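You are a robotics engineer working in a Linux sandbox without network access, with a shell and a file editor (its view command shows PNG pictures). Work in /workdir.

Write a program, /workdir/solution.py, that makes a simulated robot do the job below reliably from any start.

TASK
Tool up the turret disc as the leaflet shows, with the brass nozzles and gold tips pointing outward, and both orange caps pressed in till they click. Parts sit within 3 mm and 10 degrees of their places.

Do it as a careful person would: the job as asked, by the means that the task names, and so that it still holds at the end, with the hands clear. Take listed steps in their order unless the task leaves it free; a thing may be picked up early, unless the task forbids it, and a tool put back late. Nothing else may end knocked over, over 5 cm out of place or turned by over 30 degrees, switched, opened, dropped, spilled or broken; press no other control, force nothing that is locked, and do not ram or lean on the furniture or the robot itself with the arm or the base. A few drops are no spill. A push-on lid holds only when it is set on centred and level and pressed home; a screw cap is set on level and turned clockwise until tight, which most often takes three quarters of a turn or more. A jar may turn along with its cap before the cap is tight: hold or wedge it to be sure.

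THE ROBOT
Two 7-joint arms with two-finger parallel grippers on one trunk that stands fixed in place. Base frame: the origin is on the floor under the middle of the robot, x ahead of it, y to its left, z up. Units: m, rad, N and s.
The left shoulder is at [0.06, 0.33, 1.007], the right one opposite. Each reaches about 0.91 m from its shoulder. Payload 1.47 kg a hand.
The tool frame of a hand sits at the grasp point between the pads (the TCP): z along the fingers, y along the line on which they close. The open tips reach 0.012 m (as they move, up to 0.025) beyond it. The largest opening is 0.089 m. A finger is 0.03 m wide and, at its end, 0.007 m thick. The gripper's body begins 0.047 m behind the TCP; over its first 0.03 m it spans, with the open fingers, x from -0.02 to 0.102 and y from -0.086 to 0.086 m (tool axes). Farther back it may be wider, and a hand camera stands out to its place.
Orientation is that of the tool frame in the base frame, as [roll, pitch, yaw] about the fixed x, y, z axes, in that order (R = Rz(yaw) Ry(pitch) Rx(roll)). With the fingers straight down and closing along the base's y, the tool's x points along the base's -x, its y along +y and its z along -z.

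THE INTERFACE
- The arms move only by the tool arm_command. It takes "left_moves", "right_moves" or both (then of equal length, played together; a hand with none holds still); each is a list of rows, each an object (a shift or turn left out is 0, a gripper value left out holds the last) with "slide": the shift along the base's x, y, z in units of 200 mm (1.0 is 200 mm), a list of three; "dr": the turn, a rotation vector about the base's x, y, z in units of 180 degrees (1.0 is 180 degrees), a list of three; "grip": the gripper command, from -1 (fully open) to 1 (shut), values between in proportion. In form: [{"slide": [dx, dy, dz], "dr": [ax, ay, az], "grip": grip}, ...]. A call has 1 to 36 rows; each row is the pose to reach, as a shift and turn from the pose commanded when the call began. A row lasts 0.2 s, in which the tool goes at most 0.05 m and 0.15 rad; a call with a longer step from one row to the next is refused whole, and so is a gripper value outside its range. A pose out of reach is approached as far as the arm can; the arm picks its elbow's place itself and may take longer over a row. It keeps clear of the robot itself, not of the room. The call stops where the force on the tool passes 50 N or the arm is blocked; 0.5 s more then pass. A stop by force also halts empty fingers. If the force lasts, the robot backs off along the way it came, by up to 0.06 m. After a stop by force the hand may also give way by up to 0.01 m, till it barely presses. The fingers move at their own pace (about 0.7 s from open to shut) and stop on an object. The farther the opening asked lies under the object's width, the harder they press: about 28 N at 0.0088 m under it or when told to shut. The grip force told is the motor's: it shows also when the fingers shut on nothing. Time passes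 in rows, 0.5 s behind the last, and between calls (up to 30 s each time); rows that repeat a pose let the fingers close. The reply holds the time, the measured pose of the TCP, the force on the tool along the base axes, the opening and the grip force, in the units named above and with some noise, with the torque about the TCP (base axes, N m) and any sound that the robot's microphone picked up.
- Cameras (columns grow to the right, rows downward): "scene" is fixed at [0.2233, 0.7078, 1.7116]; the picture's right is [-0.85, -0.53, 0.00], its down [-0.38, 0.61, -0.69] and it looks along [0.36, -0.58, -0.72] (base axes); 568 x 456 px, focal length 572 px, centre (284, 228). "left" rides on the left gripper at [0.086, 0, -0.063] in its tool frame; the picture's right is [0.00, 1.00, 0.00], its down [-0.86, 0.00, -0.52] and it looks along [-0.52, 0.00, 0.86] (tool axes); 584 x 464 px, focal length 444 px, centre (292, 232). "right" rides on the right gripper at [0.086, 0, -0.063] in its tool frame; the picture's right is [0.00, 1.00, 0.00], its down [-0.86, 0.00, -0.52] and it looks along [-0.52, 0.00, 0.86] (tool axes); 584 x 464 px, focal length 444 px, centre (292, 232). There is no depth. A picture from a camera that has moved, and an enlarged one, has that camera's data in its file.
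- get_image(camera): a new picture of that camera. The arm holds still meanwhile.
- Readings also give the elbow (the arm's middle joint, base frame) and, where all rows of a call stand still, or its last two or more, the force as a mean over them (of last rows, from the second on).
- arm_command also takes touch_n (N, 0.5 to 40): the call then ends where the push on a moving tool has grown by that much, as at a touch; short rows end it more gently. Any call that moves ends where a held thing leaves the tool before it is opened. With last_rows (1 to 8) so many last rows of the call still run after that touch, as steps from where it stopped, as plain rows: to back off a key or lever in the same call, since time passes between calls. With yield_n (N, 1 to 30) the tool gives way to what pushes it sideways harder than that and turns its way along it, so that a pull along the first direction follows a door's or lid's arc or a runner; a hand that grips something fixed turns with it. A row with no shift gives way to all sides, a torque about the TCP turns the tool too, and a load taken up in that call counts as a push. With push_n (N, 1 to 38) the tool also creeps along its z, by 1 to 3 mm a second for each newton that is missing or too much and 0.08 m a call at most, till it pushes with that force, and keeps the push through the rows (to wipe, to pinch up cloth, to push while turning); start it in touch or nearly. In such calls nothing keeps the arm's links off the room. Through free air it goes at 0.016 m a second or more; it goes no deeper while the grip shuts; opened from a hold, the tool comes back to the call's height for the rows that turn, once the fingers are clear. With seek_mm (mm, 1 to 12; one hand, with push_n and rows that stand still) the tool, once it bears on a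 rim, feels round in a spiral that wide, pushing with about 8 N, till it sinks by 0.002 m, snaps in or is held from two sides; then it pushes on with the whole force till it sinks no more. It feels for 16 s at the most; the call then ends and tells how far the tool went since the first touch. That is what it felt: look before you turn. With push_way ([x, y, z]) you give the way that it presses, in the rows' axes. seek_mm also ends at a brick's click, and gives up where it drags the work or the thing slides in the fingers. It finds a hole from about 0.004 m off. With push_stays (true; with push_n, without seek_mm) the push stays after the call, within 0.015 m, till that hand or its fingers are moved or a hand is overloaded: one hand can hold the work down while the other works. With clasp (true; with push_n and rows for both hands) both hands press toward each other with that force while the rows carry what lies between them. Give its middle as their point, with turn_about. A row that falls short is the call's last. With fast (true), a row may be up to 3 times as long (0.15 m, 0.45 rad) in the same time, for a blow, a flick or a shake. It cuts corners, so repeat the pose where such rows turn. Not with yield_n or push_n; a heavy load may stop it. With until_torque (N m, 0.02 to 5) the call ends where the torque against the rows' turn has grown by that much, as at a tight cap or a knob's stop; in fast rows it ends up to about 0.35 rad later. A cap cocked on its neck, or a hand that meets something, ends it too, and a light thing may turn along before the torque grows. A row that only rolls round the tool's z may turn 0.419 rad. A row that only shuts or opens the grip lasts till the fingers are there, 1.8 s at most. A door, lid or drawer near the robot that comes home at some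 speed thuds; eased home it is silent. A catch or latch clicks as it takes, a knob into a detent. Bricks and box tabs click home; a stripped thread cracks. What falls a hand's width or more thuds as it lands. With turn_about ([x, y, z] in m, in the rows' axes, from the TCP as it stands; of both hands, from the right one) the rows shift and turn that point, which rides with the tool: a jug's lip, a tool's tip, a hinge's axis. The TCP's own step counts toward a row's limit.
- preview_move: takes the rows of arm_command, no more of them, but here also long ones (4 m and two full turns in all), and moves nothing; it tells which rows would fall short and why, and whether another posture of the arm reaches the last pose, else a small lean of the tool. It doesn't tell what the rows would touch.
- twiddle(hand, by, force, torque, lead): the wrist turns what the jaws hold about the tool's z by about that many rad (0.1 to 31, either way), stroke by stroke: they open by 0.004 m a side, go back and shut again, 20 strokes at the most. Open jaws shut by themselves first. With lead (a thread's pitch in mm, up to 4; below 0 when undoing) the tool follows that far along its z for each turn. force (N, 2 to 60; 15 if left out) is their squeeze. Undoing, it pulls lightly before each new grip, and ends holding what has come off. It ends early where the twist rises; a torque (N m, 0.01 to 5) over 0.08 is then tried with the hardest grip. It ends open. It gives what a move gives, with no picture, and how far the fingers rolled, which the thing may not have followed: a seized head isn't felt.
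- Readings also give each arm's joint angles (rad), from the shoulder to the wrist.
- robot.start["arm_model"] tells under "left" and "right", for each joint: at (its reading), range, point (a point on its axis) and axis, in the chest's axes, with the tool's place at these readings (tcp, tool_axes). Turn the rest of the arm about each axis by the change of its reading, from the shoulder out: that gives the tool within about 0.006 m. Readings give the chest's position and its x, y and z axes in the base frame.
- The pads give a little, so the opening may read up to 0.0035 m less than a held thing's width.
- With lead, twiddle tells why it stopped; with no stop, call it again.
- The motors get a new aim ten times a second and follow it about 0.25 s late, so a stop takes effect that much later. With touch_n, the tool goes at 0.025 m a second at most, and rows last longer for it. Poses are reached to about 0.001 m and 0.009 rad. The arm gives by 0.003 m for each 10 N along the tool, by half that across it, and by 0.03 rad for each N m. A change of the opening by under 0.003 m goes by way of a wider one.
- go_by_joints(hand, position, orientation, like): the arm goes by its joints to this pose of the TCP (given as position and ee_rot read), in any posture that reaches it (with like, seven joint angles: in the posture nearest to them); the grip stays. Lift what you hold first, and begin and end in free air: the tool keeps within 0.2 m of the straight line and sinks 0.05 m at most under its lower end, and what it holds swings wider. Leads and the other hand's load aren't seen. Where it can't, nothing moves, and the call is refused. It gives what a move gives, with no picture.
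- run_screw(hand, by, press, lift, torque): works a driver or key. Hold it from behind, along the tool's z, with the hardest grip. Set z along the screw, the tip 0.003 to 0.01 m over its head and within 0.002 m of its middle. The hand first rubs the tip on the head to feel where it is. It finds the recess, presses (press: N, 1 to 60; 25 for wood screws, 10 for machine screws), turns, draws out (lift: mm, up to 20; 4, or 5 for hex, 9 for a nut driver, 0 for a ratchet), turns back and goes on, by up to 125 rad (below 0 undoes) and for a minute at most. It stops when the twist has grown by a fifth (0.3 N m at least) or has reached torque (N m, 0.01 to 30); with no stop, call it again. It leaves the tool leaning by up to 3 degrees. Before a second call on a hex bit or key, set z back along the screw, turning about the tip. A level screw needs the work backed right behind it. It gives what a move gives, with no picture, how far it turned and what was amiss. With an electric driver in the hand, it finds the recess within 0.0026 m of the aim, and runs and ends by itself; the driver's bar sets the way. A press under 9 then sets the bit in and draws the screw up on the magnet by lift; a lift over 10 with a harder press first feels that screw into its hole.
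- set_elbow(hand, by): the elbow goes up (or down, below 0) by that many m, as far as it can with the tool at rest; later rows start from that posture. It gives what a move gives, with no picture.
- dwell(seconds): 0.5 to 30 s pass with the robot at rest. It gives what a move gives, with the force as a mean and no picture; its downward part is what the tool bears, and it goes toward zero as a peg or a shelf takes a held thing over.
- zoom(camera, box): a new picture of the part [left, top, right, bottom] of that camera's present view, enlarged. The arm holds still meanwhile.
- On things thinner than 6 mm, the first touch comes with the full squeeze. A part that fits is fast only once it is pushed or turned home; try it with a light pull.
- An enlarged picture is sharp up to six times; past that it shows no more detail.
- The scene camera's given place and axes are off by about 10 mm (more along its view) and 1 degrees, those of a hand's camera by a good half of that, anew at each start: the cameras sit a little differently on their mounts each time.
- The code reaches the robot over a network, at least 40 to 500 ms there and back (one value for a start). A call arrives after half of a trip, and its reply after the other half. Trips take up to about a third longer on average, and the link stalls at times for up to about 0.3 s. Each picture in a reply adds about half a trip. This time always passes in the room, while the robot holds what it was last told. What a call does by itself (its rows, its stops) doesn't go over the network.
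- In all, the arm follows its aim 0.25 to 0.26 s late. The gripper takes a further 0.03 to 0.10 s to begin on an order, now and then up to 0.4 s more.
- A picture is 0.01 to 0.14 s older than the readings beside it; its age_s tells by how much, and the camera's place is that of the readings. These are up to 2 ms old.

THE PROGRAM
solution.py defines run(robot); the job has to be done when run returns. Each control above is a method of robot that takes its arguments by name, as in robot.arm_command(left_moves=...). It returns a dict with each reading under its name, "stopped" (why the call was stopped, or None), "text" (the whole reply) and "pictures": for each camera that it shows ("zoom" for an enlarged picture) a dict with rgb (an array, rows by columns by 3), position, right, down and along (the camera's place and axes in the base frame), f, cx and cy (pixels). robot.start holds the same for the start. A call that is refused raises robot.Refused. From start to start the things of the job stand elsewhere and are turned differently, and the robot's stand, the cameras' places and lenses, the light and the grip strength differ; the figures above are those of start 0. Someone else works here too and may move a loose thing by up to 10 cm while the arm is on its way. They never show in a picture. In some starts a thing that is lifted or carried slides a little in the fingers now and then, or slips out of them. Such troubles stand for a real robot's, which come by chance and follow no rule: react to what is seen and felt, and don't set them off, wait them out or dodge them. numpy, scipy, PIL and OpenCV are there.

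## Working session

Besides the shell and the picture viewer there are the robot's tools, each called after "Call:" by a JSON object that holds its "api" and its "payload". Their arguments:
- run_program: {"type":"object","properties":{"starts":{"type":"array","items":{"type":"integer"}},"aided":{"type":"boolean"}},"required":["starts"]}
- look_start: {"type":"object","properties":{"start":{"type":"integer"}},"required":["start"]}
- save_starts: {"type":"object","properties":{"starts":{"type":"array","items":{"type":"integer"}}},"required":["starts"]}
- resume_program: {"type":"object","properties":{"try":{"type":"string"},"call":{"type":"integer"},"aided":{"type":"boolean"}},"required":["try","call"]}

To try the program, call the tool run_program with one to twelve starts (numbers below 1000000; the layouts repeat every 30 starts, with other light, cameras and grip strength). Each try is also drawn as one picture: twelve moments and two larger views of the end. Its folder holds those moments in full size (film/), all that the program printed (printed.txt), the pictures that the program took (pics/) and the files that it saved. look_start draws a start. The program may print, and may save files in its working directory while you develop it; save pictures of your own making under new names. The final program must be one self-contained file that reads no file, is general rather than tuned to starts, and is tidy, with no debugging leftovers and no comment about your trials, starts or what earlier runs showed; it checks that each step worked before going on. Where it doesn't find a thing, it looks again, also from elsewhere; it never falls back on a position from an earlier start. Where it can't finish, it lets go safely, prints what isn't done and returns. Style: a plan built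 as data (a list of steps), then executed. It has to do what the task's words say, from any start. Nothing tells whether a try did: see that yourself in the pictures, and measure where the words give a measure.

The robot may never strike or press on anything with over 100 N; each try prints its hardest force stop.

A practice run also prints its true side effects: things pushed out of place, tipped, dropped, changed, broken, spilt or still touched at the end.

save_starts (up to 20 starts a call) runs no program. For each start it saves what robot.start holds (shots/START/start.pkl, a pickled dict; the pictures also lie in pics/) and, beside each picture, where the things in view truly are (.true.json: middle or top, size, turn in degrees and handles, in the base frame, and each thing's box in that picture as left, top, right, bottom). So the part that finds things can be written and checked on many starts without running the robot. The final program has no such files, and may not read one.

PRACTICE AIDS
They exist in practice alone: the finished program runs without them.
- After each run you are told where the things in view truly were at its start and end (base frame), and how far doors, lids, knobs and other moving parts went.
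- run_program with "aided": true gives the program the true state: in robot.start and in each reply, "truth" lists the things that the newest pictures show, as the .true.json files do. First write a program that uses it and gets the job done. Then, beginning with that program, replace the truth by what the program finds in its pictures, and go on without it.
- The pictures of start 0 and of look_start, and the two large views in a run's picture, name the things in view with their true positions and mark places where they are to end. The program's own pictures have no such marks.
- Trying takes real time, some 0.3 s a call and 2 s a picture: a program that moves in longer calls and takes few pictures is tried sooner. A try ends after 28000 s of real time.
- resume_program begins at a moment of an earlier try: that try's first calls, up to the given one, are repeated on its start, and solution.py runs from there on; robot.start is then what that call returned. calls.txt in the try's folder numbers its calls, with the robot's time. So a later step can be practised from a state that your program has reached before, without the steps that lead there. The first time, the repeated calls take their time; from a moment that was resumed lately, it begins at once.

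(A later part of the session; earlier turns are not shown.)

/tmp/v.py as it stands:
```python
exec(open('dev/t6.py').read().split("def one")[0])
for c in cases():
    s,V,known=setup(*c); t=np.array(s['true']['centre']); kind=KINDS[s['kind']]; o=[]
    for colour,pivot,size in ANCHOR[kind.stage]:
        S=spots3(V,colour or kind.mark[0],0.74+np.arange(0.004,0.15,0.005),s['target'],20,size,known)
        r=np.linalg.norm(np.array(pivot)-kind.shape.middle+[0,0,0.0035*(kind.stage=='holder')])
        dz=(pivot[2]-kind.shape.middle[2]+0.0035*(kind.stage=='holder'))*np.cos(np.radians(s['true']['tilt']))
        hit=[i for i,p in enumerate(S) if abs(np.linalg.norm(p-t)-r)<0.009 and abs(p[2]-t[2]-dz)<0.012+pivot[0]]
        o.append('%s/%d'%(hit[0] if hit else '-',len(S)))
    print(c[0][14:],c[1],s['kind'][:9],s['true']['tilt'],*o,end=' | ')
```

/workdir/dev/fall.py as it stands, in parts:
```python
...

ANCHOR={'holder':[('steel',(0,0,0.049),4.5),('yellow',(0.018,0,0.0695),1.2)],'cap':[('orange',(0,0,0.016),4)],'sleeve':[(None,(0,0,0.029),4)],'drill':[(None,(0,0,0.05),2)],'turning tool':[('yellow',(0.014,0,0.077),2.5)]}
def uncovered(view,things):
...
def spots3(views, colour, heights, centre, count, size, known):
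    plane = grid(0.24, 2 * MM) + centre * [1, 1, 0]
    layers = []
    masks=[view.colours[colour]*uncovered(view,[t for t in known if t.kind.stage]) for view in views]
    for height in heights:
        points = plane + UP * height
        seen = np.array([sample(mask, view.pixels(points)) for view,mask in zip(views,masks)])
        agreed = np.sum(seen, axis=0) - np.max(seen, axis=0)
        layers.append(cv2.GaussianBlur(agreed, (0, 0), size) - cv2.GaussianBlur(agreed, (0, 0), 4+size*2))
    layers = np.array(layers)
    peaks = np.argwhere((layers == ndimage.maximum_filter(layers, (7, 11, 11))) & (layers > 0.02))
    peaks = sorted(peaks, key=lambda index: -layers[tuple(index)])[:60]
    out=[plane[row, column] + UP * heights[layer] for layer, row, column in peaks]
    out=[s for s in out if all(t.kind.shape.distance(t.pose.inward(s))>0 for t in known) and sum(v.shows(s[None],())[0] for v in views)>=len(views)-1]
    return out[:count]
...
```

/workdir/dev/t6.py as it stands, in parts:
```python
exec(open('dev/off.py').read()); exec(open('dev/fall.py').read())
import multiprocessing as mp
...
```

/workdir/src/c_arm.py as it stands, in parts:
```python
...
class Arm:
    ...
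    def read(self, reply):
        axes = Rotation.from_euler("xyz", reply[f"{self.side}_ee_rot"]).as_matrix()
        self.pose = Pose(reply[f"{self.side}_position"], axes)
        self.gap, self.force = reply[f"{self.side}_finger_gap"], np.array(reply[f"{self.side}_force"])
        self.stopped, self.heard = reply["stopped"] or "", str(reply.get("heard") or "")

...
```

```bash
cd /workdir && python - <<'E'
s=open('dev/fall.py').read()
s=s.replace('''        layers.append(cv2.GaussianBlur(agreed, (0, 0), size) - cv2.GaussianBlur(agreed, (0, 0), 4+size*2))''','''        smooth = cv2.GaussianBlur(agreed, (0, 0), size)
        xx, yy, xy = (cv2.Sobel(smooth, cv2.CV_32F, *order) / 4 for order in ((2, 0), (0, 2), (1, 1)))
        layers.append(size ** 2 * (-(xx + yy) / 2 - RIDGE*np.hypot((xx - yy) / 2, xy)))''').replace("layers > 0.02","layers > 0.01")
s=s.replace("('steel',(0,0,0.049),4.5)","('steel',(0,0,0.045),7)").replace("(0.018,0,0.0695),1.2","(0.018,0,0.0695),1.5").replace("0.077),2.5","0.077),3").replace("0.05),2)","0.05),2.5)")
s+="RIDGE=1\n"
open('dev/fall.py','w').write(s)
E
sed -i 's/<0.009 and/<0.009+0.009*(colour=="steel") and/' /tmp/v.py; OMP_NUM_THREADS=1 python /tmp/v.py
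```

```text
1 0 round hol 90 -/20 0/6 | 1 1 square ho 0 -/20 0/12 | 1 2 round hol 0 -/20 0/3 | 1 3 square ho 20 -/20 -/7 | 1 4 round hol 90 -/20 1/7 | 1 5 square ho 90 -/20 2/9 | 1 6 cap 0 -/1 | 1 7 cap 55 -/4 | 11 0 round hol 0 -/20 0/6 | 11 2 round hol 168 3/20 2/4 | 11 3 square ho 104 9/20 -/1 | 11 4 round hol 90 -/20 0/17 | 11 5 square ho 94 0/20 2/3 | 11 6 cap 0 -/2 | 12 1 square ho 90 -/20 1/7 | 12 2 round hol 90 1/20 0/17 | 12 4 round hol 89 0/20 0/12 | 12 5 square ho 90 0/20 1/10 | 12 6 cap 54 -/1 | 12 7 cap 114 -/1 | 3 0 red sleev 81 0/2 | 3 2 green sle 74 0/1 | 3 3 spot dril 90 0/3 | 3 4 twist dri 90 0/2 | 3 5 reamer 0 -/3 | 3 6 roughing  90 1/20 | 3 7 finishing 90 2/20 | 3 8 chamferin 89 3/20 | 5 0 round hol 0 -/20 0/20 | 5 1 square ho 0 -/20 0/7 | 5 2 round hol 90 0/20 0/18 | 5 3 square ho 0 1/20 0/8 | 5 4 round hol 90 2/20 3/11 | 5 6 cap 114 -/1 | 7 1 yellow sl 57 -/20 | 7 2 green sle 180 0/7 | 7 3 spot dril 0 0/1 | 7 4 twist dri 0 -/20 | 7 5 reamer 90 0/12 | 7 6 roughing  90 0/20 | 7 7 finishing 0 16/20 | 8 0 red sleev 102 -/1 | 8 1 yellow sl 56 -/20 | 8 2 green sle 60 -/2 | 8 3 spot dril 90 0/1 | 8 4 twist dri 90 0/7 | 8 5 reamer 84 0/11 | 8 6 roughing  90 1/9 | 8 7 finishing 89 2/20 | 8 8 chamferin 112 15/20 | 9 0 red sleev 0 -/0 | 9 1 yellow sl 56 -/20 | 9 2 green sle 0 -/3 | 9 3 spot dril 90 0/1 | 9 4 twist dri 90 0/20 | 9 5 reamer 0 0/3 | 9 6 roughing  90 1/20 | 9 7 finishing 89 1/20 | 9 8 chamferin 98 -/20 | 
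```

```bash
cd /workdir && ls -la . src dev runs && wc -l src/*.py dev/*.py && cat src/a_head.py
```

```text
.:
total 84
drwxr-xr-x  8 agent agent  4096 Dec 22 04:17 .
drwxr-xr-x 22 root  root   4096 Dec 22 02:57 ..
drwxr-xr-x  3 agent agent  4096 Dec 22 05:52 dev
-rw-r--r--  1 agent agent   775 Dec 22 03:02 mont.py
drwxr-xr-x  2 agent agent  4096 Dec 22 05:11 pics
drwxr-xr-x 48 agent agent  4096 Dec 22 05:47 runs
drwxr-xr-x 22 agent agent  4096 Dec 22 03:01 shots
-rw-r--r--  1 agent agent 48583 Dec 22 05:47 solution.py
drwxr-xr-x  2 agent agent  4096 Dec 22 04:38 src
drwxr-xr-x  3 agent agent  4096 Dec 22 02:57 start0

dev:
total 144
drwxr-xr-x 3 agent agent 4096 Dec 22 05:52 .
drwxr-xr-x 8 agent agent 4096 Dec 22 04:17 ..
-rw-r--r-- 1 agent agent 2265 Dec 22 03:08 base.py
-rw-r--r-- 1 agent agent 1893 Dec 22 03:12 cal1.py
-rw-r--r-- 1 agent agent  796 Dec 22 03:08 e1.py
-rw-r--r-- 1 agent agent 3163 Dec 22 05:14 e10.py
-rw-r--r-- 1 agent agent 1417 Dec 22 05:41 e11.py
-rw-r--r-- 1 agent agent  470 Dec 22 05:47 e12.py
-rw-r--r-- 1 agent agent 1379 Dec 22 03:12 e2.py
-rw-r--r-- 1 agent agent 1230 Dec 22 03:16 e3.py
-rw-r--r-- 1 agent agent 2030 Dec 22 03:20 e4.py
-rw-r--r-- 1 agent agent 4906 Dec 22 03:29 e5.py
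-rw-r--r-- 1 agent agent 5627 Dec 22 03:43 e6.py
-rw-r--r-- 1 agent agent 1410 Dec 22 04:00 e7.py
-rw-r--r-- 1 agent agent  936 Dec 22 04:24 e8.py
-rw-r--r-- 1 agent agent 1430 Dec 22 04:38 e9.py
-rw-r--r-- 1 agent agent 5771 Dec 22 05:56 fall.py
-rw-r--r-- 1 agent agent 7078 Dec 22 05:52 fallen.pkl
-rw-r--r-- 1 agent agent 3761 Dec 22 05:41 harness.py
-rw-r--r-- 1 agent agent 2322 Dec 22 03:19 meas.py
-rw-r--r-- 1 agent agent 1957 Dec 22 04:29 mounts.pkl
-rw-r--r-- 1 agent agent 1924 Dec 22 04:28 off.py
-rw-r--r-- 1 agent agent 1374 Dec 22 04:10 prof.py
drwxr-xr-x 2 agent agent 4096 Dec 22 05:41 src_v1
-rw-r--r-- 1 agent agent  762 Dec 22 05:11 st1.py
-rw-r--r-- 1 agent agent 1148 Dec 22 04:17 t1.py
-rw-r--r-- 1 agent agent  986 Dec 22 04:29 t2.py
-rw-r--r-- 1 agent agent 1906 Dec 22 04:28 t3.py
-rw-r--r-- 1 agent agent  891 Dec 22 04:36 t4.py
-rw-r--r-- 1 agent agent 1777 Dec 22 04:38 t5.py
-rw-r--r-- 1 agent agent 2918 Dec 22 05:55 t6.py
-rw-r--r-- 1 agent agent 2602 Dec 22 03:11 vis.py

runs:
total 192
drwxr-xr-x 48 agent agent 4096 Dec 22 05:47 .
drwxr-xr-x  8 agent agent 4096 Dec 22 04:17 ..
drwxr-xr-x  4 agent agent 4096 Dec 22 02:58 001_start0
drwxr-xr-x  4 agent agent 4096 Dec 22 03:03 003_start0
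drwxr-xr-x  4 agent agent 4096 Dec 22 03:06 004_start0
drwxr-xr-x  4 agent agent 4096 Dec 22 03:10 005_start0
drwxr-xr-x  4 agent agent 4096 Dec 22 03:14 006_start0
drwxr-xr-x  4 agent agent 4096 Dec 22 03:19 007_start0
drwxr-xr-x  4 agent agent 4096 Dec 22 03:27 008_start0
drwxr-xr-x  4 agent agent 4096 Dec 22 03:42 009_start0
drwxr-xr-x  4 agent agent 4096 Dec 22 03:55 010_start1
drwxr-xr-x  4 agent agent 4096 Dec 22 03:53 010_start2
drwxr-xr-x  4 agent agent 4096 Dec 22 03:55 010_start3
drwxr-xr-x  4 agent agent 4096 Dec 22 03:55 010_start4
drwxr-xr-x  4 agent agent 4096 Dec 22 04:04 011_start0
drwxr-xr-x  4 agent agent 4096 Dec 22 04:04 011_start3
drwxr-xr-x  4 agent agent 4096 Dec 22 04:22 012_start0
drwxr-xr-x  4 agent agent 4096 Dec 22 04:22 012_start1
drwxr-xr-x  4 agent agent 4096 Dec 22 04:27 013_start10
drwxr-xr-x  4 agent agent 4096 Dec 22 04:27 013_start12
drwxr-xr-x  4 agent agent 4096 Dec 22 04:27 013_start14
drwxr-xr-x  4 agent agent 4096 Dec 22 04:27 013_start16
drwxr-xr-x  4 agent agent 4096 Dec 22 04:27 013_start2
drwxr-xr-x  4 agent agent 4096 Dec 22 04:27 013_start4
drwxr-xr-x  4 agent agent 4096 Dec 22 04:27 013_start6
drwxr-xr-x  4 agent agent 4096 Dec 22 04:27 013_start8
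drwxr-xr-x  4 agent agent 4096 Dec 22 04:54 014_start0
drwxr-xr-x  4 agent agent 4096 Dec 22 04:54 014_start5
drwxr-xr-x  4 agent agent 4096 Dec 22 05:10 015_start1
drwxr-xr-x  4 agent agent 4096 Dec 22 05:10 015_start10
drwxr-xr-x  4 agent agent 4096 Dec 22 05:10 015_start11
drwxr-xr-x  4 agent agent 4096 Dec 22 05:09 015_start2
drwxr-xr-x  4 agent agent 4096 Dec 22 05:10 015_start3
drwxr-xr-x  4 agent agent 4096 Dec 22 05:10 015_start4
drwxr-xr-x  4 agent agent 4096 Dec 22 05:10 015_start6
drwxr-xr-x  4 agent agent 4096 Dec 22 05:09 015_start7
drwxr-xr-x  4 agent agent 4096 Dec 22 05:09 015_start8
drwxr-xr-x  4 agent agent 4096 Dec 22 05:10 015_start9
drwxr-xr-x  4 agent agent 4096 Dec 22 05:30 016_start1
drwxr-xr-x  4 agent agent 4096 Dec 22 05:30 016_start11
drwxr-xr-x  4 agent agent 4096 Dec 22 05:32 016_start12
drwxr-xr-x  4 agent agent 4096 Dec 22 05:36 016_start3
drwxr-xr-x  4 agent agent 4096 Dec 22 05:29 016_start5
drwxr-xr-x  4 agent agent 4096 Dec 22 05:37 016_start7
drwxr-xr-x  4 agent agent 4096 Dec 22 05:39 016_start8
drwxr-xr-x  4 agent agent 4096 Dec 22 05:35 016_start9
drwxr-xr-x  4 agent agent 4096 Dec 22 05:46 017_start0
drwxr-xr-x  4 agent agent 4096 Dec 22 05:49 018_start3

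src:
total 64
drwxr-xr-x 2 agent agent  4096 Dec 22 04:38 .
drwxr-xr-x 8 agent agent  4096 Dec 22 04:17 ..
-rw-r--r-- 1 agent agent 13273 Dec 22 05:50 a_head.py
-rw-r--r-- 1 agent agent 12484 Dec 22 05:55 b_vision.py
-rw-r--r-- 1 agent agent  6593 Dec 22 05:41 c_arm.py
-rw-r--r-- 1 agent agent 12395 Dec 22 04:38 d_job.py
   316 src/a_head.py
   246 src/b_vision.py
   135 src/c_arm.py
   268 src/d_job.py
    39 dev/base.py
    34 dev/cal1.py
    13 dev/e1.py
    50 dev/e10.py
    20 dev/e11.py
     8 dev/e12.py
    25 dev/e2.py
    21 dev/e3.py
    27 dev/e4.py
    68 dev/e5.py
    78 dev/e6.py
    26 dev/e7.py
    15 dev/e8.py
    25 dev/e9.py
    92 dev/fall.py
    56 dev/harness.py
    32 dev/meas.py
    28 dev/off.py
    20 dev/prof.py
    14 dev/st1.py
    18 dev/t1.py
    15 dev/t2.py
    26 dev/t3.py
    13 dev/t4.py
    17 dev/t5.py
    42 dev/t6.py
    47 dev/vis.py
  1834 total
"""Tool up the turret disc as the leaflet and the station list show.

The disc and the parts are found in the hand cameras' pictures by matching solid models to
the pictures' edges. Each step of the plan fetches one part, seats it by touch and checks it.
Lengths are in metres; a part's frame has its origin at its foot and x toward its nozzle or tip.
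"""
from dataclasses import dataclass, replace
from functools import cache

import cv2
import numpy as np
from scipy import ndimage
from scipy.optimize import least_squares
from scipy.spatial.transform import Rotation

# ------------------------------------------------------------------ the job

STATION_LIST = {
    1: ("round holder", "red sleeve", "spot drill"),
    2: ("square holder", "roughing tool"),
    3: ("cap",),
    4: ("round holder", "yellow sleeve", "twist drill"),
    5: ("square holder", "finishing tool"),
    6: ("round holder", "green sleeve", "reamer"),
    7: ("cap",),
    8: ("square holder", "chamfering tool"),
}
LEAFLET_STAGES = ("holder", "cap", "sleeve", "drill", "turning tool")

# ------------------------------------------------------------------ geometry

MM = 0.001
UP = np.array([0.0, 0.0, 1.0])


def unit(v):
    return v / np.maximum(np.linalg.norm(v, axis=-1, keepdims=True), 1e-12)


def turn(rotvec):
    return Rotation.from_rotvec(rotvec).as_matrix()


def rotvec(matrix):
    return Rotation.from_matrix(matrix).as_rotvec()


def wrap(angle):
    return (angle + np.pi) % (2 * np.pi) - np.pi


class Pose:
    """A place and a set of axes."""

    def __init__(self, p=(0, 0, 0), R=np.eye(3)):
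        self.p, self.R = np.array(p, float), R

    def __matmul__(self, other):
        return Pose(self.p + self.R @ other.p, self.R @ other.R)

    def __add__(self, shift):
        return Pose(self.p + shift, self.R)

    def inverse(self):
        return Pose(-self.R.T @ self.p, self.R.T)

    def outward(self, points):
        return np.asarray(points) @ self.R.T + self.p

    def inward(self, points):
        return (np.asarray(points) - self.p) @ self.R

    def nudged(self, six):
        """Shifted and turned along its own axes."""
        return self @ Pose(six[:3], turn(six[3:]))

    @property
    def yaw(self):
        return np.arctan2(self.R[1, 0], self.R[0, 0])

    @property
    def tilt(self):
        return np.arccos(np.clip(self.R[2, 2], -1, 1))


def upright(p, yaw=0.0):
    return Pose(p, turn(UP * yaw))


def spaced(a, b, step):
    count = max(1, round(np.linalg.norm(b - a) / step))
    return a + np.outer((np.arange(count) + 0.5) / count, b - a)


class Prism:
    """A convex outline (mm, anticlockwise) drawn out from low to high along the third of its axes."""

    def __init__(self, outline, low, high, colour=None, axes=np.eye(3), step=2.0, drawn=True):
        corners = np.column_stack([outline, np.zeros(len(outline))]) * MM
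        ends = np.roll(corners, -1, axis=0)
        low, high, step = low * MM, high * MM, step * MM
        self.colour, self.flat, self.drawn = colour, low == high, drawn
        along = unit(ends - corners)
        sides = np.cross(along, UP)
        edges, faces = [], []
        middle = corners.mean(axis=0)
        for a, b, way, side, before in zip(corners, ends, along, sides, np.roll(sides, 1, axis=0)):
            rim = spaced(a, b, step)
            edges += [(p + UP * high, way, UP, UP if self.flat else side, True) for p in rim]
            faces += [(middle + 0.8 * (p - middle) + UP * high, UP) for p in rim[::2]]
            if not self.flat:
                edges += [(p + UP * low, way, -UP, side, True) for p in rim]
                edges += [(p, UP, before, side, before @ side < 0.9) for p in spaced(a + UP * low, a + UP * high, step)]
                faces += [(middle + 0.8 * (p - middle) + UP * low, -UP) for p in rim[::2]]
                faces += [(p + UP * z, side) for p in rim[::2] for z in spaced(np.array([low]), np.array([high]), 3 * step)]
        self.points, self.ways, self.first, self.second = (np.array([e[i] for e in edges]) @ axes for i in range(4))
        self.sharp = np.array([e[4] for e in edges])
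        self.spots, self.spot_normals = (np.array([f[i] for f in faces]) @ axes for i in range(2))
        skin = np.vstack([self.points, self.spots])
        self.skin = skin[np.unique(np.round(skin / (4 * MM)), axis=0, return_index=True)[1]]
        self.normals = np.vstack([sides, UP, -UP]) @ axes
        self.offsets = np.r_[np.sum(sides * corners, axis=1), high, -low]

    def distance(self, points):
        """How far the points lie outside (a lower bound)."""
        return np.max(points @ self.normals.T - self.offsets, axis=-1)

    def hides(self, points, eye):
        """Whether the prism lies between each point and the eye."""
        outside = points @ self.normals.T - self.offsets + 0.3 * MM
        rate = (eye - points) @ self.normals.T
        crossing = -outside / np.where(np.abs(rate) < 1e-9, 1e-9, rate)
        enters = np.max(np.where(rate <= -1e-9, crossing, 0), axis=1)
        leaves = np.min(np.where(rate > -1e-9, crossing, 1), axis=1)
        return enters < leaves


class Shape:
    """Prisms joined into one body; flat ones are the rims of holes and markings."""

    def __init__(self, *prisms):
        self.prisms = prisms
        self.solids = [p for p in prisms if not p.flat]
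        for name in ("points", "ways", "first", "second", "sharp"):
            setattr(self, name, np.concatenate([getattr(p, name) for p in prisms if p.drawn]))
        self.skin = np.vstack([p.skin for p in self.solids])
        self.middle = (self.skin.min(axis=0) + self.skin.max(axis=0)) / 2
        self.radius = np.linalg.norm(self.skin - self.middle, axis=1).max()

    def distance(self, points):
        return np.min([s.distance(points) for s in self.solids], axis=0)

    def hides(self, points, eye):
        return np.any([s.hides(points, eye) for s in self.solids], axis=0)

    def outline(self, eye):
        """The edge points that face the eye, with their directions."""
        first, second = (np.sum(n * (eye - self.points), axis=1) > 0 for n in (self.first, self.second))
        shown = (first ^ second) | (self.sharp & first & second)
        return self.points[shown], self.ways[shown]


def circle(radius, x=0.0, y=0.0, corners=32):
    angles = (np.arange(corners) + 0.5) * 2 * np.pi / corners
    radius = radius * 2 / (1 + np.cos(np.pi / corners))
    return np.column_stack([x + radius * np.cos(angles), y + radius * np.sin(angles)])


def box(x0, x1, y0, y1):
    return np.array([[x0, y0], [x1, y0], [x1, y1], [x0, y1]], float)


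SIDE_ON = np.array([[1.0, 0, 0], [0, 0, 1], [0, -1, 0]])    # outline in x and z, drawn out along y
FACE_ON = np.array([[0.0, 1, 0], [0, 0, 1], [1, 0, 0]])     # outline in y and z, drawn out along x

# ------------------------------------------------------------------ the things


@dataclass(frozen=True)
class Grip:
    """Where the fingers take a part: their lowest corner is `low` over its foot and `back` behind its axis."""
    width: float
    low: float
    back: float
    heading: float = None       # of the hand against the part's x; None where any will do


@dataclass(frozen=True, eq=False)
class Kind:
    name: str
    stage: str
    shape: Shape
    mark: tuple                 # a colour and the point of the part that shows it from above
    keyed: bool = False         # whether its turn about its axis matters
    grips: tuple = ()
    racked: tuple = (0, 0)      # in its rack: foot over the table, length hidden
    seated: tuple = (0, 0)      # at its station: foot over the disc, length hidden


def holder(name, body, hole, nozzle, grips):
    shape = Shape(Prism(circle(9.5), 0, 32), Prism(body, 32, 66), Prism(hole, 66, 66),
                  Prism(circle(3.1, nozzle, corners=16), 66, 73, "yellow"))
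    return Kind(name, "holder", shape, ("yellow", (nozzle * MM, 0, 0.071)), True, grips, (0.008, 0.032), (-0.032, 0.032))


def sleeve(colour, bore):
    shape = Shape(Prism(circle(10.8), 0, 22), Prism(circle(14), 22, 36, colour), Prism(circle(bore), 36, 36))
    return Kind(f"{colour} sleeve", "sleeve", shape, (colour, (0, 0, 0.033)), False,
                (Grip(0.028, 0.0238, 0.008),), (0.010, 0.022), (0.012, 0.022))


def drill(name, colour, radius, length, low):
    shape = Shape(Prism(circle(radius - 0.2), 0, 46), Prism(circle(radius), 46, 54, colour),
                  Prism(circle(radius - 0.2), 54, length, drawn=False))
    return Kind(name, "drill", shape, (colour, (0, 0, 0.050)), False,
                (Grip(2 * radius * MM, low, 0.008),), (0.008, 0.024), (0.008, 0.040))


def turning_tool(name, colour, insert):
    head = [[-8, 63], [8, 63], [17, 74.5], [13.5, 81], [-2, 81], [-8, 75]]
    shape = Shape(Prism(box(-8, 8, -8, 8), 0, 64, colour), Prism(np.array(head), -8, 8, colour, SIDE_ON),
                  Prism(np.array(insert), -8.5, 8.5, "yellow", SIDE_ON))
    grips = (Grip(0.016, 0.054, 0.001, np.pi), Grip(0.016, 0.042, 0.022, 0.0))
    return Kind(name, "turning tool", shape, ("yellow", (0.016, 0, 0.080)), True, grips, (0.008, 0.024), (0.008, 0.026))


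KINDS = {kind.name: kind for kind in (
    holder("round holder", circle(21.8, corners=48), circle(12), 18, (Grip(0.044, 0.040, 0.010),)),
    holder("square holder", box(-20, 24, -20, 20), box(-9, 9, -9, 9), 19.5,
           (Grip(0.040, 0.040, 0.008, 0.0), Grip(0.040, 0.040, 0.012, np.pi),
            Grip(0.044, 0.040, 0.010, np.pi / 2), Grip(0.044, 0.040, 0.010, -np.pi / 2))),
    Kind("cap", "cap", Shape(Prism(circle(8), 0, 12), Prism(circle(15.7), 12, 15.5, "orange"), Prism(circle(10.8), 15, 28, "orange")),
         ("orange", (0, 0, 0.022)), False, (Grip(0.0215, 0.0172, 0.008),), (0.008, 0.012), (-0.012, 0.012)),
    sleeve("red", 7.3), sleeve("yellow", 8.3), sleeve("green", 9.3),
    drill("spot drill", "red", 6, 75, 0.045), drill("twist drill", "yellow", 7, 105, 0.056), drill("reamer", "green", 8, 90, 0.050),
    turning_tool("roughing tool", "dark", [[8, 71], [20, 72.5], [21, 84.5], [9, 83]]),
    turning_tool("finishing tool", "silver", [[2, 66], [14.5, 72], [21, 84.5], [9, 78.5]]),
    turning_tool("chamfering tool", "blue", [[9, 72.5], [21, 72.5], [21, 84.5], [9, 84.5]]),
)}

DISC_HEIGHT = 0.056             # its top over the table
BORE_CIRCLE = 0.090
OCTAGON = circle(122.5 * (1 + 1 / np.cos(np.pi / 8)) / 2, corners=8)


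def station_angle(station):
    """Stations run clockwise from the arrow."""
    return -(station - 1) * np.pi / 4


def bore_rim(station):
    rim = circle(11.6, BORE_CIRCLE / MM, corners=24)
    rim = rim[rim[:, 0] > BORE_CIRCLE / MM - 9.8]
    return Prism(rim @ turn(UP * station_angle(station))[:2, :2].T, 0, 0, step=4)


DISC = Kind("disc", "", Shape(
    Prism(OCTAGON, -44, 0, step=10, drawn=False), Prism(OCTAGON, 0, 0, step=5),
    Prism(circle(34, corners=48), 2.4, 2.4, step=4),
    Prism(np.array([[10.5, -13.5], [31, 0], [10.5, 13.5]]), 2.8, 2.8),
    *map(bore_rim, STATION_LIST)), ("yellow", (0.015, 0, 0.003)), True)


@dataclass(eq=False)
class Thing:
    """A thing where it was seen; `floor` is the height of the surface that it stands in or lies on."""
    kind: Kind
    pose: Pose
    floor: float
    score: float = 0.0

    @property
    def middle(self):
        return self.pose.outward(self.kind.shape.middle)

    @property
    def top(self):
        return self.pose.outward(self.kind.shape.skin)[:, 2].max()


def gaps(shape, pose, things, horizon=0.03):
    """The room between a placed shape and each solid of the things near it."""
    skin = pose.outward(shape.skin)
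    found = [horizon]
    for thing in things:
        near = skin[np.linalg.norm(skin - thing.middle, axis=1) < thing.kind.shape.radius + horizon]
        for solid in thing.kind.shape.solids if len(near) else ():
            found.append(min(solid.distance(thing.pose.inward(near)).min(),
                             shape.distance(pose.inward(thing.pose.outward(solid.skin))).min(), horizon))
    return np.array(found)


def hand_axes(heading, lean):
    """The tool's axes with the fingers down, the camera toward `heading` and the fingers leaning that way."""
    return turn(UP * heading) @ turn([0, -lean, 0]) @ np.diag([1.0, -1.0, -1.0])


WIDEST = 0.089


def finger_length(gap):
    """How far the fingertips reach beyond the TCP."""
    return 0.025 - 0.013 * (gap / WIDEST) ** 3


@cache
def hand_shape(gap):
    """Two pads, the links behind them, the body, its side box and the camera, in the tool frame."""
    half, tip = gap / MM / 2, finger_length(gap) / MM
    pad = np.array([[half, tip - 45], [half + 15, tip - 45], [half + 13, tip - 8], [half + 7, tip], [half, tip]])
    link = np.array([[half, -50], [min(half + 52, 86), -50], [half + 16, tip - 45], [half, tip - 45]])
    fingers = [Prism(outline[::side] * [side, 1], -15, 15, axes=FACE_ON, step=4) for outline in (pad, link) for side in (1, -1)]
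    body = np.array([[-40, -260], [40, -260], [38, -145], [30, -47], [-20, -47], [-38, -145]])
    camera = np.array([[34, -123], [84, -98], [104, -83], [88, -61], [67, -72], [30, -108]])
    return Shape(*fingers, Prism(body, -52, 52, axes=SIDE_ON, step=10), Prism(box(-54, -25, -18, 18), -116, -76, step=8),
                 Prism(camera, -25, 25, axes=SIDE_ON, step=8))
```

```bash
cd /workdir && cat src/b_vision.py
```

```text
# ------------------------------------------------------------------ seeing

def ramp(value, low, high):
    return np.clip((value - low) / (high - low), 0, 1)


def colour_masks(rgb):
    """For each colour of the job, how much each pixel looks like it (0 to 1)."""
    image = cv2.GaussianBlur(rgb.astype(np.float32), (0, 0), 0.8)
    hue, _, value = cv2.split(cv2.cvtColor(image, cv2.COLOR_RGB2HSV))
    purity = (value - image.min(axis=2)) / (value + 12)
    light = value / np.percentile(value, 70)

    def tone(first, last, fade, least):
        off = np.abs((hue - (first + last) / 2 + 180) % 360 - 180) - (last - first) / 2
        return ramp(off, fade, 0) * ramp(purity, least - 0.2, least)

    blue = tone(190, 240, 15, 0.55)
    return {"red": tone(-15, 20, 10, 0.65), "orange": tone(18, 30, 6, 0.7), "yellow": tone(40, 54, 7, 0.62),
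            "green": tone(80, 160, 25, 0.5), "blue": blue,
            "dark": ramp(light, 0.5, 0.3) * (1 - blue), "silver": ramp(light, 0.3, 0.5) * (1 - blue),
            "steel": np.maximum(ramp(light, 0.4, 0.25), ramp(purity, 0.33, 0.2) * ramp(light, 1.3, 0.6)) * (1 - tone(100, 190, 15, 0.3))}


def sample(image, pixels, method=cv2.INTER_LINEAR):
    flat = np.asarray(pixels, np.float32).reshape(-1, 2)
    count = len(flat)
    flat = np.pad(flat, ((0, -count % 1024 + 1024), (0, 0))).reshape(-1, 1024, 2)
    values = cv2.remap(image, flat, None, method)
    return values.reshape((-1,) + image.shape[2:])[:count].reshape(pixels.shape[:-1] + image.shape[2:])


class Camera:
    """A hand camera and how it truly sits against the place that the robot reports."""

    def __init__(self, on_hand):
        self.on_hand, self.mount = on_hand, np.zeros(6)


def reported_pose(picture):
    axes = np.column_stack([picture["right"], picture["down"], picture["along"]])
    return Pose(picture["position"], Rotation.from_matrix(axes).as_matrix())


class View:
    """One picture of a hand camera."""

    def __init__(self, picture, camera, gap):
        self.camera, self.reported = camera, reported_pose(picture)
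        self.hand, self.fingers = self.reported @ camera.on_hand.inverse(), Shape(*hand_shape(round(gap, 3)).solids[:4])
        self.f, self.centre = picture["f"], np.array([picture["cx"], picture["cy"]]) - 0.5
        rgb = np.asarray(picture["rgb"])
        self.size = np.array(rgb.shape[1::-1])
        self.colours = colour_masks(rgb)
        self.image = cv2.GaussianBlur(16 * np.sqrt(rgb.astype(np.float32) + 8), (0, 0), 0.8)
        dx, dy = (cv2.Sobel(self.image, cv2.CV_32F, *order) / 8 for order in ((1, 0), (0, 1)))
        xx, yy, xy = (np.mean(a * b, axis=2) for a, b in ((dx, dx), (dy, dy), (dx, dy)))
        self.grain = np.dstack([xx - yy, 2 * xy]) / (xx + yy + 3.0 ** 2)[..., None]

    @property
    def eye(self):
        return self.reported.nudged(self.camera.mount)

    def pixels(self, points):
        seen = self.eye.inward(points)
        return seen[..., :2] / np.maximum(seen[..., 2:], 1e-3) * self.f + self.centre

    def frames(self, points, margin=4):
        pixels = self.pixels(points)
        return np.all((pixels > margin) & (pixels < self.size - 1 - margin), axis=-1)

    def shows(self, points, things):
        """Whether the points are in the picture and hidden by neither the things nor the fingers."""
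        eye = self.eye.p
        shown = self.frames(points)
        for shape, pose in [(self.fingers, self.hand)] + [(t.kind.shape, t.pose) for t in things]:
            way, middle = unit(points - eye), pose.outward(shape.middle) - eye
            near = shown & (np.linalg.norm(np.cross(way, middle), axis=1) < shape.radius)
            if near.any():
                shown[near] = ~shape.hides(pose.inward(points[near]), pose.inward(eye))
        return shown

    def outline(self, thing, others=()):
        """The thing's edge points in view (its own frame), their pixels and the edges' normals there."""
        points, ways = thing.kind.shape.outline(thing.pose.inward(self.eye.p))
        world = thing.pose.outward(points)
        shown = (world[:, 2] > thing.floor - MM) & self.shows(world, [thing, *others])
        pixels = self.pixels(world[shown])
        along = self.pixels(thing.pose.outward(points[shown] + MM * ways[shown])) - pixels
        length = np.linalg.norm(along, axis=1)
        long_enough = length > 0.3 * np.max(length, initial=0)
        return points[shown][long_enough], pixels[long_enough], unit(along[long_enough])[:, ::-1] * [1, -1]

    def edges(self, pixels, normals, reach):
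        """Where the picture's edges lie within `reach` pixels of these, and which of them are clear."""
        steps = np.arange(-reach - 1, reach + 1.01, 0.25)
        line = pixels[:, None] + normals[:, None] * steps[:, None]
        beside = (normals[:, ::-1] * [1, -1])[:, None]
        profile = sum(sample(self.image, line + k * beside, cv2.INTER_CUBIC) for k in (-1, 0, 1)) / 3
        slope, steps = np.linalg.norm(profile[:, 4:] - profile[:, :-4], axis=2) / np.sqrt(3), steps[2:-2]
        peak = (slope[:, 1:-1] >= slope[:, :-2]) & (slope[:, 1:-1] >= slope[:, 2:])
        best = 1 + np.argmax(peak * np.sqrt(slope[:, 1:-1]) * np.exp(-(steps[1:-1] / reach) ** 2), axis=1)
        a, b, c = (slope[np.arange(len(best)), best + k] for k in (-1, 0, 1))
        offset = steps[best] + 0.25 * np.clip(0.5 * (a - c) / np.minimum(a - 2 * b + c, -1e-6), -1, 1)
        return pixels + normals * offset[:, None], (b > 2.5) & (np.abs(offset) < reach)


def edge_match(thing, views, others=(), shifts=np.zeros((1, 3))):
    """How well the pictures' edges follow the thing's outline, for each shift of it (1 at best)."""
    total, count = np.zeros(len(shifts)), 0
    for view in views:
        points, _, normals = view.outline(thing, others)
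        grain = sample(view.grain, view.pixels(thing.pose.outward(points) + shifts[:, None]))
        across = np.column_stack([normals[:, 0] ** 2 - normals[:, 1] ** 2, 2 * normals[:, 0] * normals[:, 1]])
        total, count = total + np.sum(grain * across, axis=(1, 2)), count + len(points)
    return total / max(count, 20)


def colour_match(thing, views, others=()):
    """How well the least matching of the thing's colours is borne out (1 at best)."""
    seen = {}
    for prism in (p for p in thing.kind.shape.prisms if p.colour):
        spots, normals = thing.pose.outward(prism.spots), prism.spot_normals @ thing.pose.R.T
        for view in views:
            facing = np.sum(normals * unit(view.eye.p - spots), axis=1) > 0.25
            shown = facing & (spots[:, 2] > thing.floor + MM) & view.shows(spots, [thing, *others])
            seen.setdefault(prism.colour, []).extend(sample(view.colours[prism.colour], view.pixels(spots[shown])))
    return min((np.mean(values) for values in seen.values() if len(values) > 3), default=1.0)


def rated(thing, views, others=()):
    colour = ramp(colour_match(thing, views, others), 0.0, 0.4)
    return replace(thing, score=float(edge_match(thing, views, others)[0] * colour))


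X, Y, Z, ROLL, PITCH, YAW = np.eye(6)
SURE = 0.4                      # the score from which a match counts


def edge_pairs(thing, view, others, reach):
    """The thing's outline points, each with the picture's edge next to it."""
    points, pixels, normals = view.outline(thing, others)
    edges, clear = view.edges(pixels, normals, reach)
    return view, points[clear], edges[clear], normals[clear]


def adjusted(thing, pairs, freedoms, slack, cameras=()):
    """The thing moved along `freedoms` to bring the pairs together; the cameras' mounts are solved with it."""
    freedoms = np.array(freedoms)

    def misfit(values):
        move, mounts = values[:len(freedoms)] @ freedoms, values[len(freedoms):].reshape(-1, 6)
        for camera, mount in zip(cameras, mounts):
            camera.mount = mount
        pose = thing.pose.nudged(move)
        off = [np.sum((view.pixels(pose.outward(points)) - edges) * normals, axis=1) for view, points, edges, normals in pairs]
        return np.concatenate(off + [np.ravel([move, *mounts]) / 0.05])

    first = np.concatenate([np.zeros(len(freedoms))] + [camera.mount for camera in cameras])
    values = least_squares(misfit, first, loss="cauchy", f_scale=slack, x_scale=MM, max_nfev=20).x
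    misfit(values)
    return replace(thing, pose=thing.pose.nudged(values[:len(freedoms)] @ freedoms))


def fitted(thing, views, freedoms, others=(), reaches=(4, 2.5, 2)):
    """The thing moved along `freedoms` till its outline lies on the pictures' edges."""
    for reach in reaches:
        thing = adjusted(thing, [edge_pairs(thing, view, others, reach) for view in views], freedoms, reach / 6)
    return rated(thing, views, others)


def calibrated(disc, views):
    """The disc's place, solved together with the mounts of the cameras that took the views."""
    pairs = []
    shifts = grid(30 * MM, 1.5 * MM).reshape(-1, 3)
    for view in views:
        alone = replace(disc, pose=disc.pose + shifts[edge_match(disc, [view], (), shifts).argmax()], floor=disc.floor - 0.02)
        alone = fitted(alone, [view], np.eye(6), reaches=(12, 8, 4, 2))
        if alone.score > SURE:
            pairs.append(edge_pairs(alone, view, (), 2))
    cameras = list(dict.fromkeys(view.camera for view in views))
    for slack in (20, 2, 0.3):
        disc = adjusted(disc, pairs, (X, Y, Z, YAW), slack, cameras)
    return rated(replace(disc, floor=disc.pose.p[2] - 0.01), views)


def grid(half, step):
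    steps = np.arange(-half, half + step / 2, step)
    return np.stack(np.meshgrid(steps, steps, [0.0], indexing="ij"), axis=-1)[:, :, 0]


def colour_spots(views, colour, heights, centre, count):
    """The points at these heights where the views agree on seeing the colour, best first."""
    plane = grid(0.2, 2 * MM) + centre * [1, 1, 0]
    layers = []
    for height in heights:
        points = plane + UP * height
        seen = [sample(view.colours[colour], view.pixels(points)) for view in views]
        agreed = np.sum(seen, axis=0) - np.max(seen, axis=0)
        layers.append(cv2.GaussianBlur(agreed, (0, 0), 2.5) - cv2.GaussianBlur(agreed, (0, 0), 12))
    layers = np.array(layers)
    peaks = np.argwhere((layers == ndimage.maximum_filter(layers, (5, 13, 13))) & (layers > 0.02))
    peaks = sorted(peaks, key=lambda index: -layers[tuple(index)])[:count]
    return [plane[row, column] + UP * heights[layer] for layer, row, column in peaks]


def standing_at(kind, spot, foot, floor, views, others=(), turns=24):
    """The best match for a thing of this kind that stands with its mark near the spot."""
    shifts = grid(6 * MM if kind.keyed else 12 * MM, 2 * MM).reshape(-1, 3)
    best = None
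    for yaw in np.arange(turns) * 2 * np.pi / turns if kind.keyed else [0.0]:
        pose = upright([*spot[:2], foot], yaw)
        thing = Thing(kind, pose + pose.R @ kind.mark[1] * [-1, -1, 0], floor)
        scores = edge_match(thing, views, others, shifts)
        if best is None or scores.max() > best.score:
            best = replace(thing, pose=thing.pose + shifts[scores.argmax()], score=scores.max())
    return best


def find_disc(views, centre):
    """The disc, found by its yellow arrow at whatever height."""
    spots = colour_spots(views, "yellow", centre[2] + np.arange(-0.2, 0.2, 0.008), centre, 6)
    guesses = [standing_at(DISC, spot, spot[2], spot[2] - 0.01, views[:2], turns=72) for spot in spots]
    discs = [fitted(guess, views, (X, Y, Z, YAW), reaches=(10, 6, 4)) for guess in guesses]
    return max(discs, key=lambda disc: disc.score, default=None)


def find_racked(kinds, views, centre, table):
    """The parts of these kinds that stand in racks; each spot goes to the kind that matches it best."""
    matches = []
    for kind in kinds:
        foot = table + kind.racked[0]
        colour, mark = kind.mark
        for spot in colour_spots(views, colour, [foot + mark[2]], centre, 12):
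            if sum(view.shows(spot[None], ())[0] for view in views) < len(views) - 1:
                continue
            guess = standing_at(kind, spot, foot, foot + kind.racked[1], views)
            if guess.score > SURE / 2:
                matches.append(fitted(guess, views, (X, Y, YAW) if kind.keyed else (X, Y)))
    found = []
    for match in sorted(matches, key=lambda thing: -thing.score):
        if match.score > SURE and all(np.linalg.norm((match.middle - other.middle)[:2]) > 0.025 for other in found):
            found.append(match)
    return found
```

```bash
cd /workdir && cat src/c_arm.py
```

```text
# ------------------------------------------------------------------ moving

FULL_STRETCH = 0.636            # from the shoulder to the wrist's bend, a little short of the limit
FULL_ROLL = np.radians(174)


class Stance(Pose):
    """A pose of the hand: fingers down and camera toward an unwrapped heading, then swung about a level axis."""

    def __init__(self, p, heading, swing):
        super().__init__(p, turn(swing) @ hand_axes(heading, 0))
        self.heading, self.swing = heading, np.array(swing, float)

    def __add__(self, shift):
        return Stance(self.p + shift, self.heading, self.swing)

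    def at_height(self, z):
        return self + UP * (z - self.p[2])

    def drawn_back(self, length):
        return self + -length * self.R[:, 2]

    def toward(self, goal, share):
        return Stance(*(a + share * (b - a) for a, b in ((self.p, goal.p), (self.heading, goal.heading), (self.swing, goal.swing))))


def leaning(p, heading, lean):
    """The stance whose fingers close level and lean toward the camera's side."""
    return Stance(p, heading, lean * np.array([np.sin(heading), -np.cos(heading), 0]))


def between(start, goal, step=0.03, eased=True):
    """The stances of a straight move, one for each row."""
    angle = np.hypot(goal.heading - start.heading, np.linalg.norm(goal.swing - start.swing))
    rows = max(np.linalg.norm(goal.p - start.p) / step, angle / 0.09)
    shares = np.linspace(0, 1, int(rows) + (3 if eased else 2))[1:]
    return [start.toward(goal, s * s * (3 - 2 * s) if eased else s) for s in shares]


class Arm:
    """One arm: its latest readings, the stance that it is told to hold and its camera."""

    def __init__(self, robot, side):
        self.robot, self.side, self.sign = robot, side, 1 if side == "left" else -1
        start = robot.start
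        self.shoulder = np.array(start["chest position"]) + np.array([0.06, 0.33 * self.sign, 0]) @ np.array(start["chest axes"])
        self.read(start)
        self.camera = Camera(self.pose.inverse() @ reported_pose(start["pictures"][side]))
        self.rest = leaning(self.shoulder + [0.44, 0.05 * self.sign, 0.045], 0.0, np.radians(20))
        self.stance = self.aim = None
        self.moves_since_contact = 0

    def read(self, reply):
        axes = Rotation.from_euler("xyz", reply[f"{self.side}_ee_rot"]).as_matrix()
        self.pose = Pose(reply[f"{self.side}_position"], axes)
        self.gap, self.force = reply[f"{self.side}_finger_gap"], np.array(reply[f"{self.side}_force"])
        self.stopped, self.heard = reply["stopped"] or "", str(reply.get("heard") or "")

    def bearing(self, point):
        return np.arctan2(*(point - self.shoulder)[1::-1])

    def stretch(self, pose):
        fingers = pose.R[:, 2]
        home = self.shoulder - (pose.p - 0.247 * fingers)
        return np.linalg.norm(home - 0.076 * unit(home - fingers * (home @ fingers)))

    def roll(self, stance):
        return stance.heading - self.bearing(stance.p - 0.247 * stance.R[:, 2])

    def stance_of(self, pose):
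        """The pose as a stance, with its heading on the side that the wrist can roll to."""
        fingers = pose.R[:, 2]
        swing = unit(np.cross(-UP, fingers)) * np.arccos(np.clip(-fingers[2], -1, 1))
        ahead = self.bearing(pose.p - 0.247 * fingers)
        return Stance(pose.p, ahead + wrap(Pose(R=turn(-swing) @ pose.R).yaw - ahead), swing)

    def within_reach(self, stance):
        """The stance, drawn toward the shoulder as far as the arm's length asks."""
        while self.stretch(stance) > FULL_STRETCH and np.linalg.norm((stance.p - self.shoulder)[:2]) > 0.3:
            stance = stance + 2 * MM * unit((self.shoulder - stance.p) * [1, 1, 0])
        return stance

    def viewpoint(self, target, heading, lean, distance):
        """The stance from which the camera looks at the target."""
        camera = Pose(R=hand_axes(heading, lean)) @ self.camera.on_hand
        return self.within_reach(leaning(target - distance * camera.R[:, 2] - camera.p, heading, lean))

    def take_rest_posture(self):
        orientation = Rotation.from_matrix(self.rest.R).as_euler("xyz")
        self.read(self.robot.go_by_joints(hand=self.side, position=self.rest.p.tolist(), orientation=orientation.tolist(),
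                                          like=[0, -0.2, 0, 1.9, 0, 1.0, 0]))
        self.stance = self.aim = self.rest
        self.moves_since_contact = 8

    def command(self, stances, opening=None, **options):
        """One call of rows. Rows count from the pose last commanded, so that is kept track of as `aim`."""
        rows = [{"slide": ((s.p - self.aim.p) / 0.2).tolist(), "dr": (rotvec(s.R @ self.aim.R.T) / np.pi).tolist()} for s in stances]
        if opening is not None:
            rows[0]["grip"] = float(np.clip(1 - 2 * opening / WIDEST, -1, 1))
        self.read(self.robot.arm_command(**{f"{self.side}_moves": rows}, **options))
        self.stance = self.aim = stances[-1]
        if "as much as was asked" in self.stopped:
            self.stance = self.aim = self.stance.at_height(self.pose.p[2])
        elif self.stopped or "push_n" in options:
            self.stance = self.aim = self.stance_of(self.pose)
            self.moves_since_contact = 0

    def follow(self, stances, opening=None):
        """Runs through the stances in free air and tells whether it got there."""
        stances = stances + stances[-1:]
        for first in range(0, len(stances), 24):
            self.command(stances[first:first + 24], opening)
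            if self.stopped:
                return False
        self.moves_since_contact += 1
        share = 1 / (1 + min(self.moves_since_contact, 8))
        off, twist = self.pose.p - self.aim.p, rotvec(self.pose.R @ self.aim.R.T)
        self.aim = Pose(self.aim.p + share * np.clip(off, -2 * MM, 2 * MM), turn(share * np.clip(twist, -0.01, 0.01)) @ self.aim.R)
        return np.linalg.norm(off) < 6 * MM and np.linalg.norm(twist) < 0.05

    def move(self, goal, step=0.03, opening=None):
        return self.follow(between(self.stance, goal, step), opening)

    def feel_down(self, z, newtons, step=4 * MM):
        """Goes straight down to this height, and tells whether it touched something on the way."""
        self.command(between(self.stance, self.stance.at_height(z), step, eased=False), touch_n=newtons)
        return bool(self.stopped)

    def open_to(self, opening):
        self.command([self.stance] * 2, opening)

    def look(self):
        return View(self.robot.get_image(camera=self.side)["pictures"][self.side], self.camera, self.gap)
```

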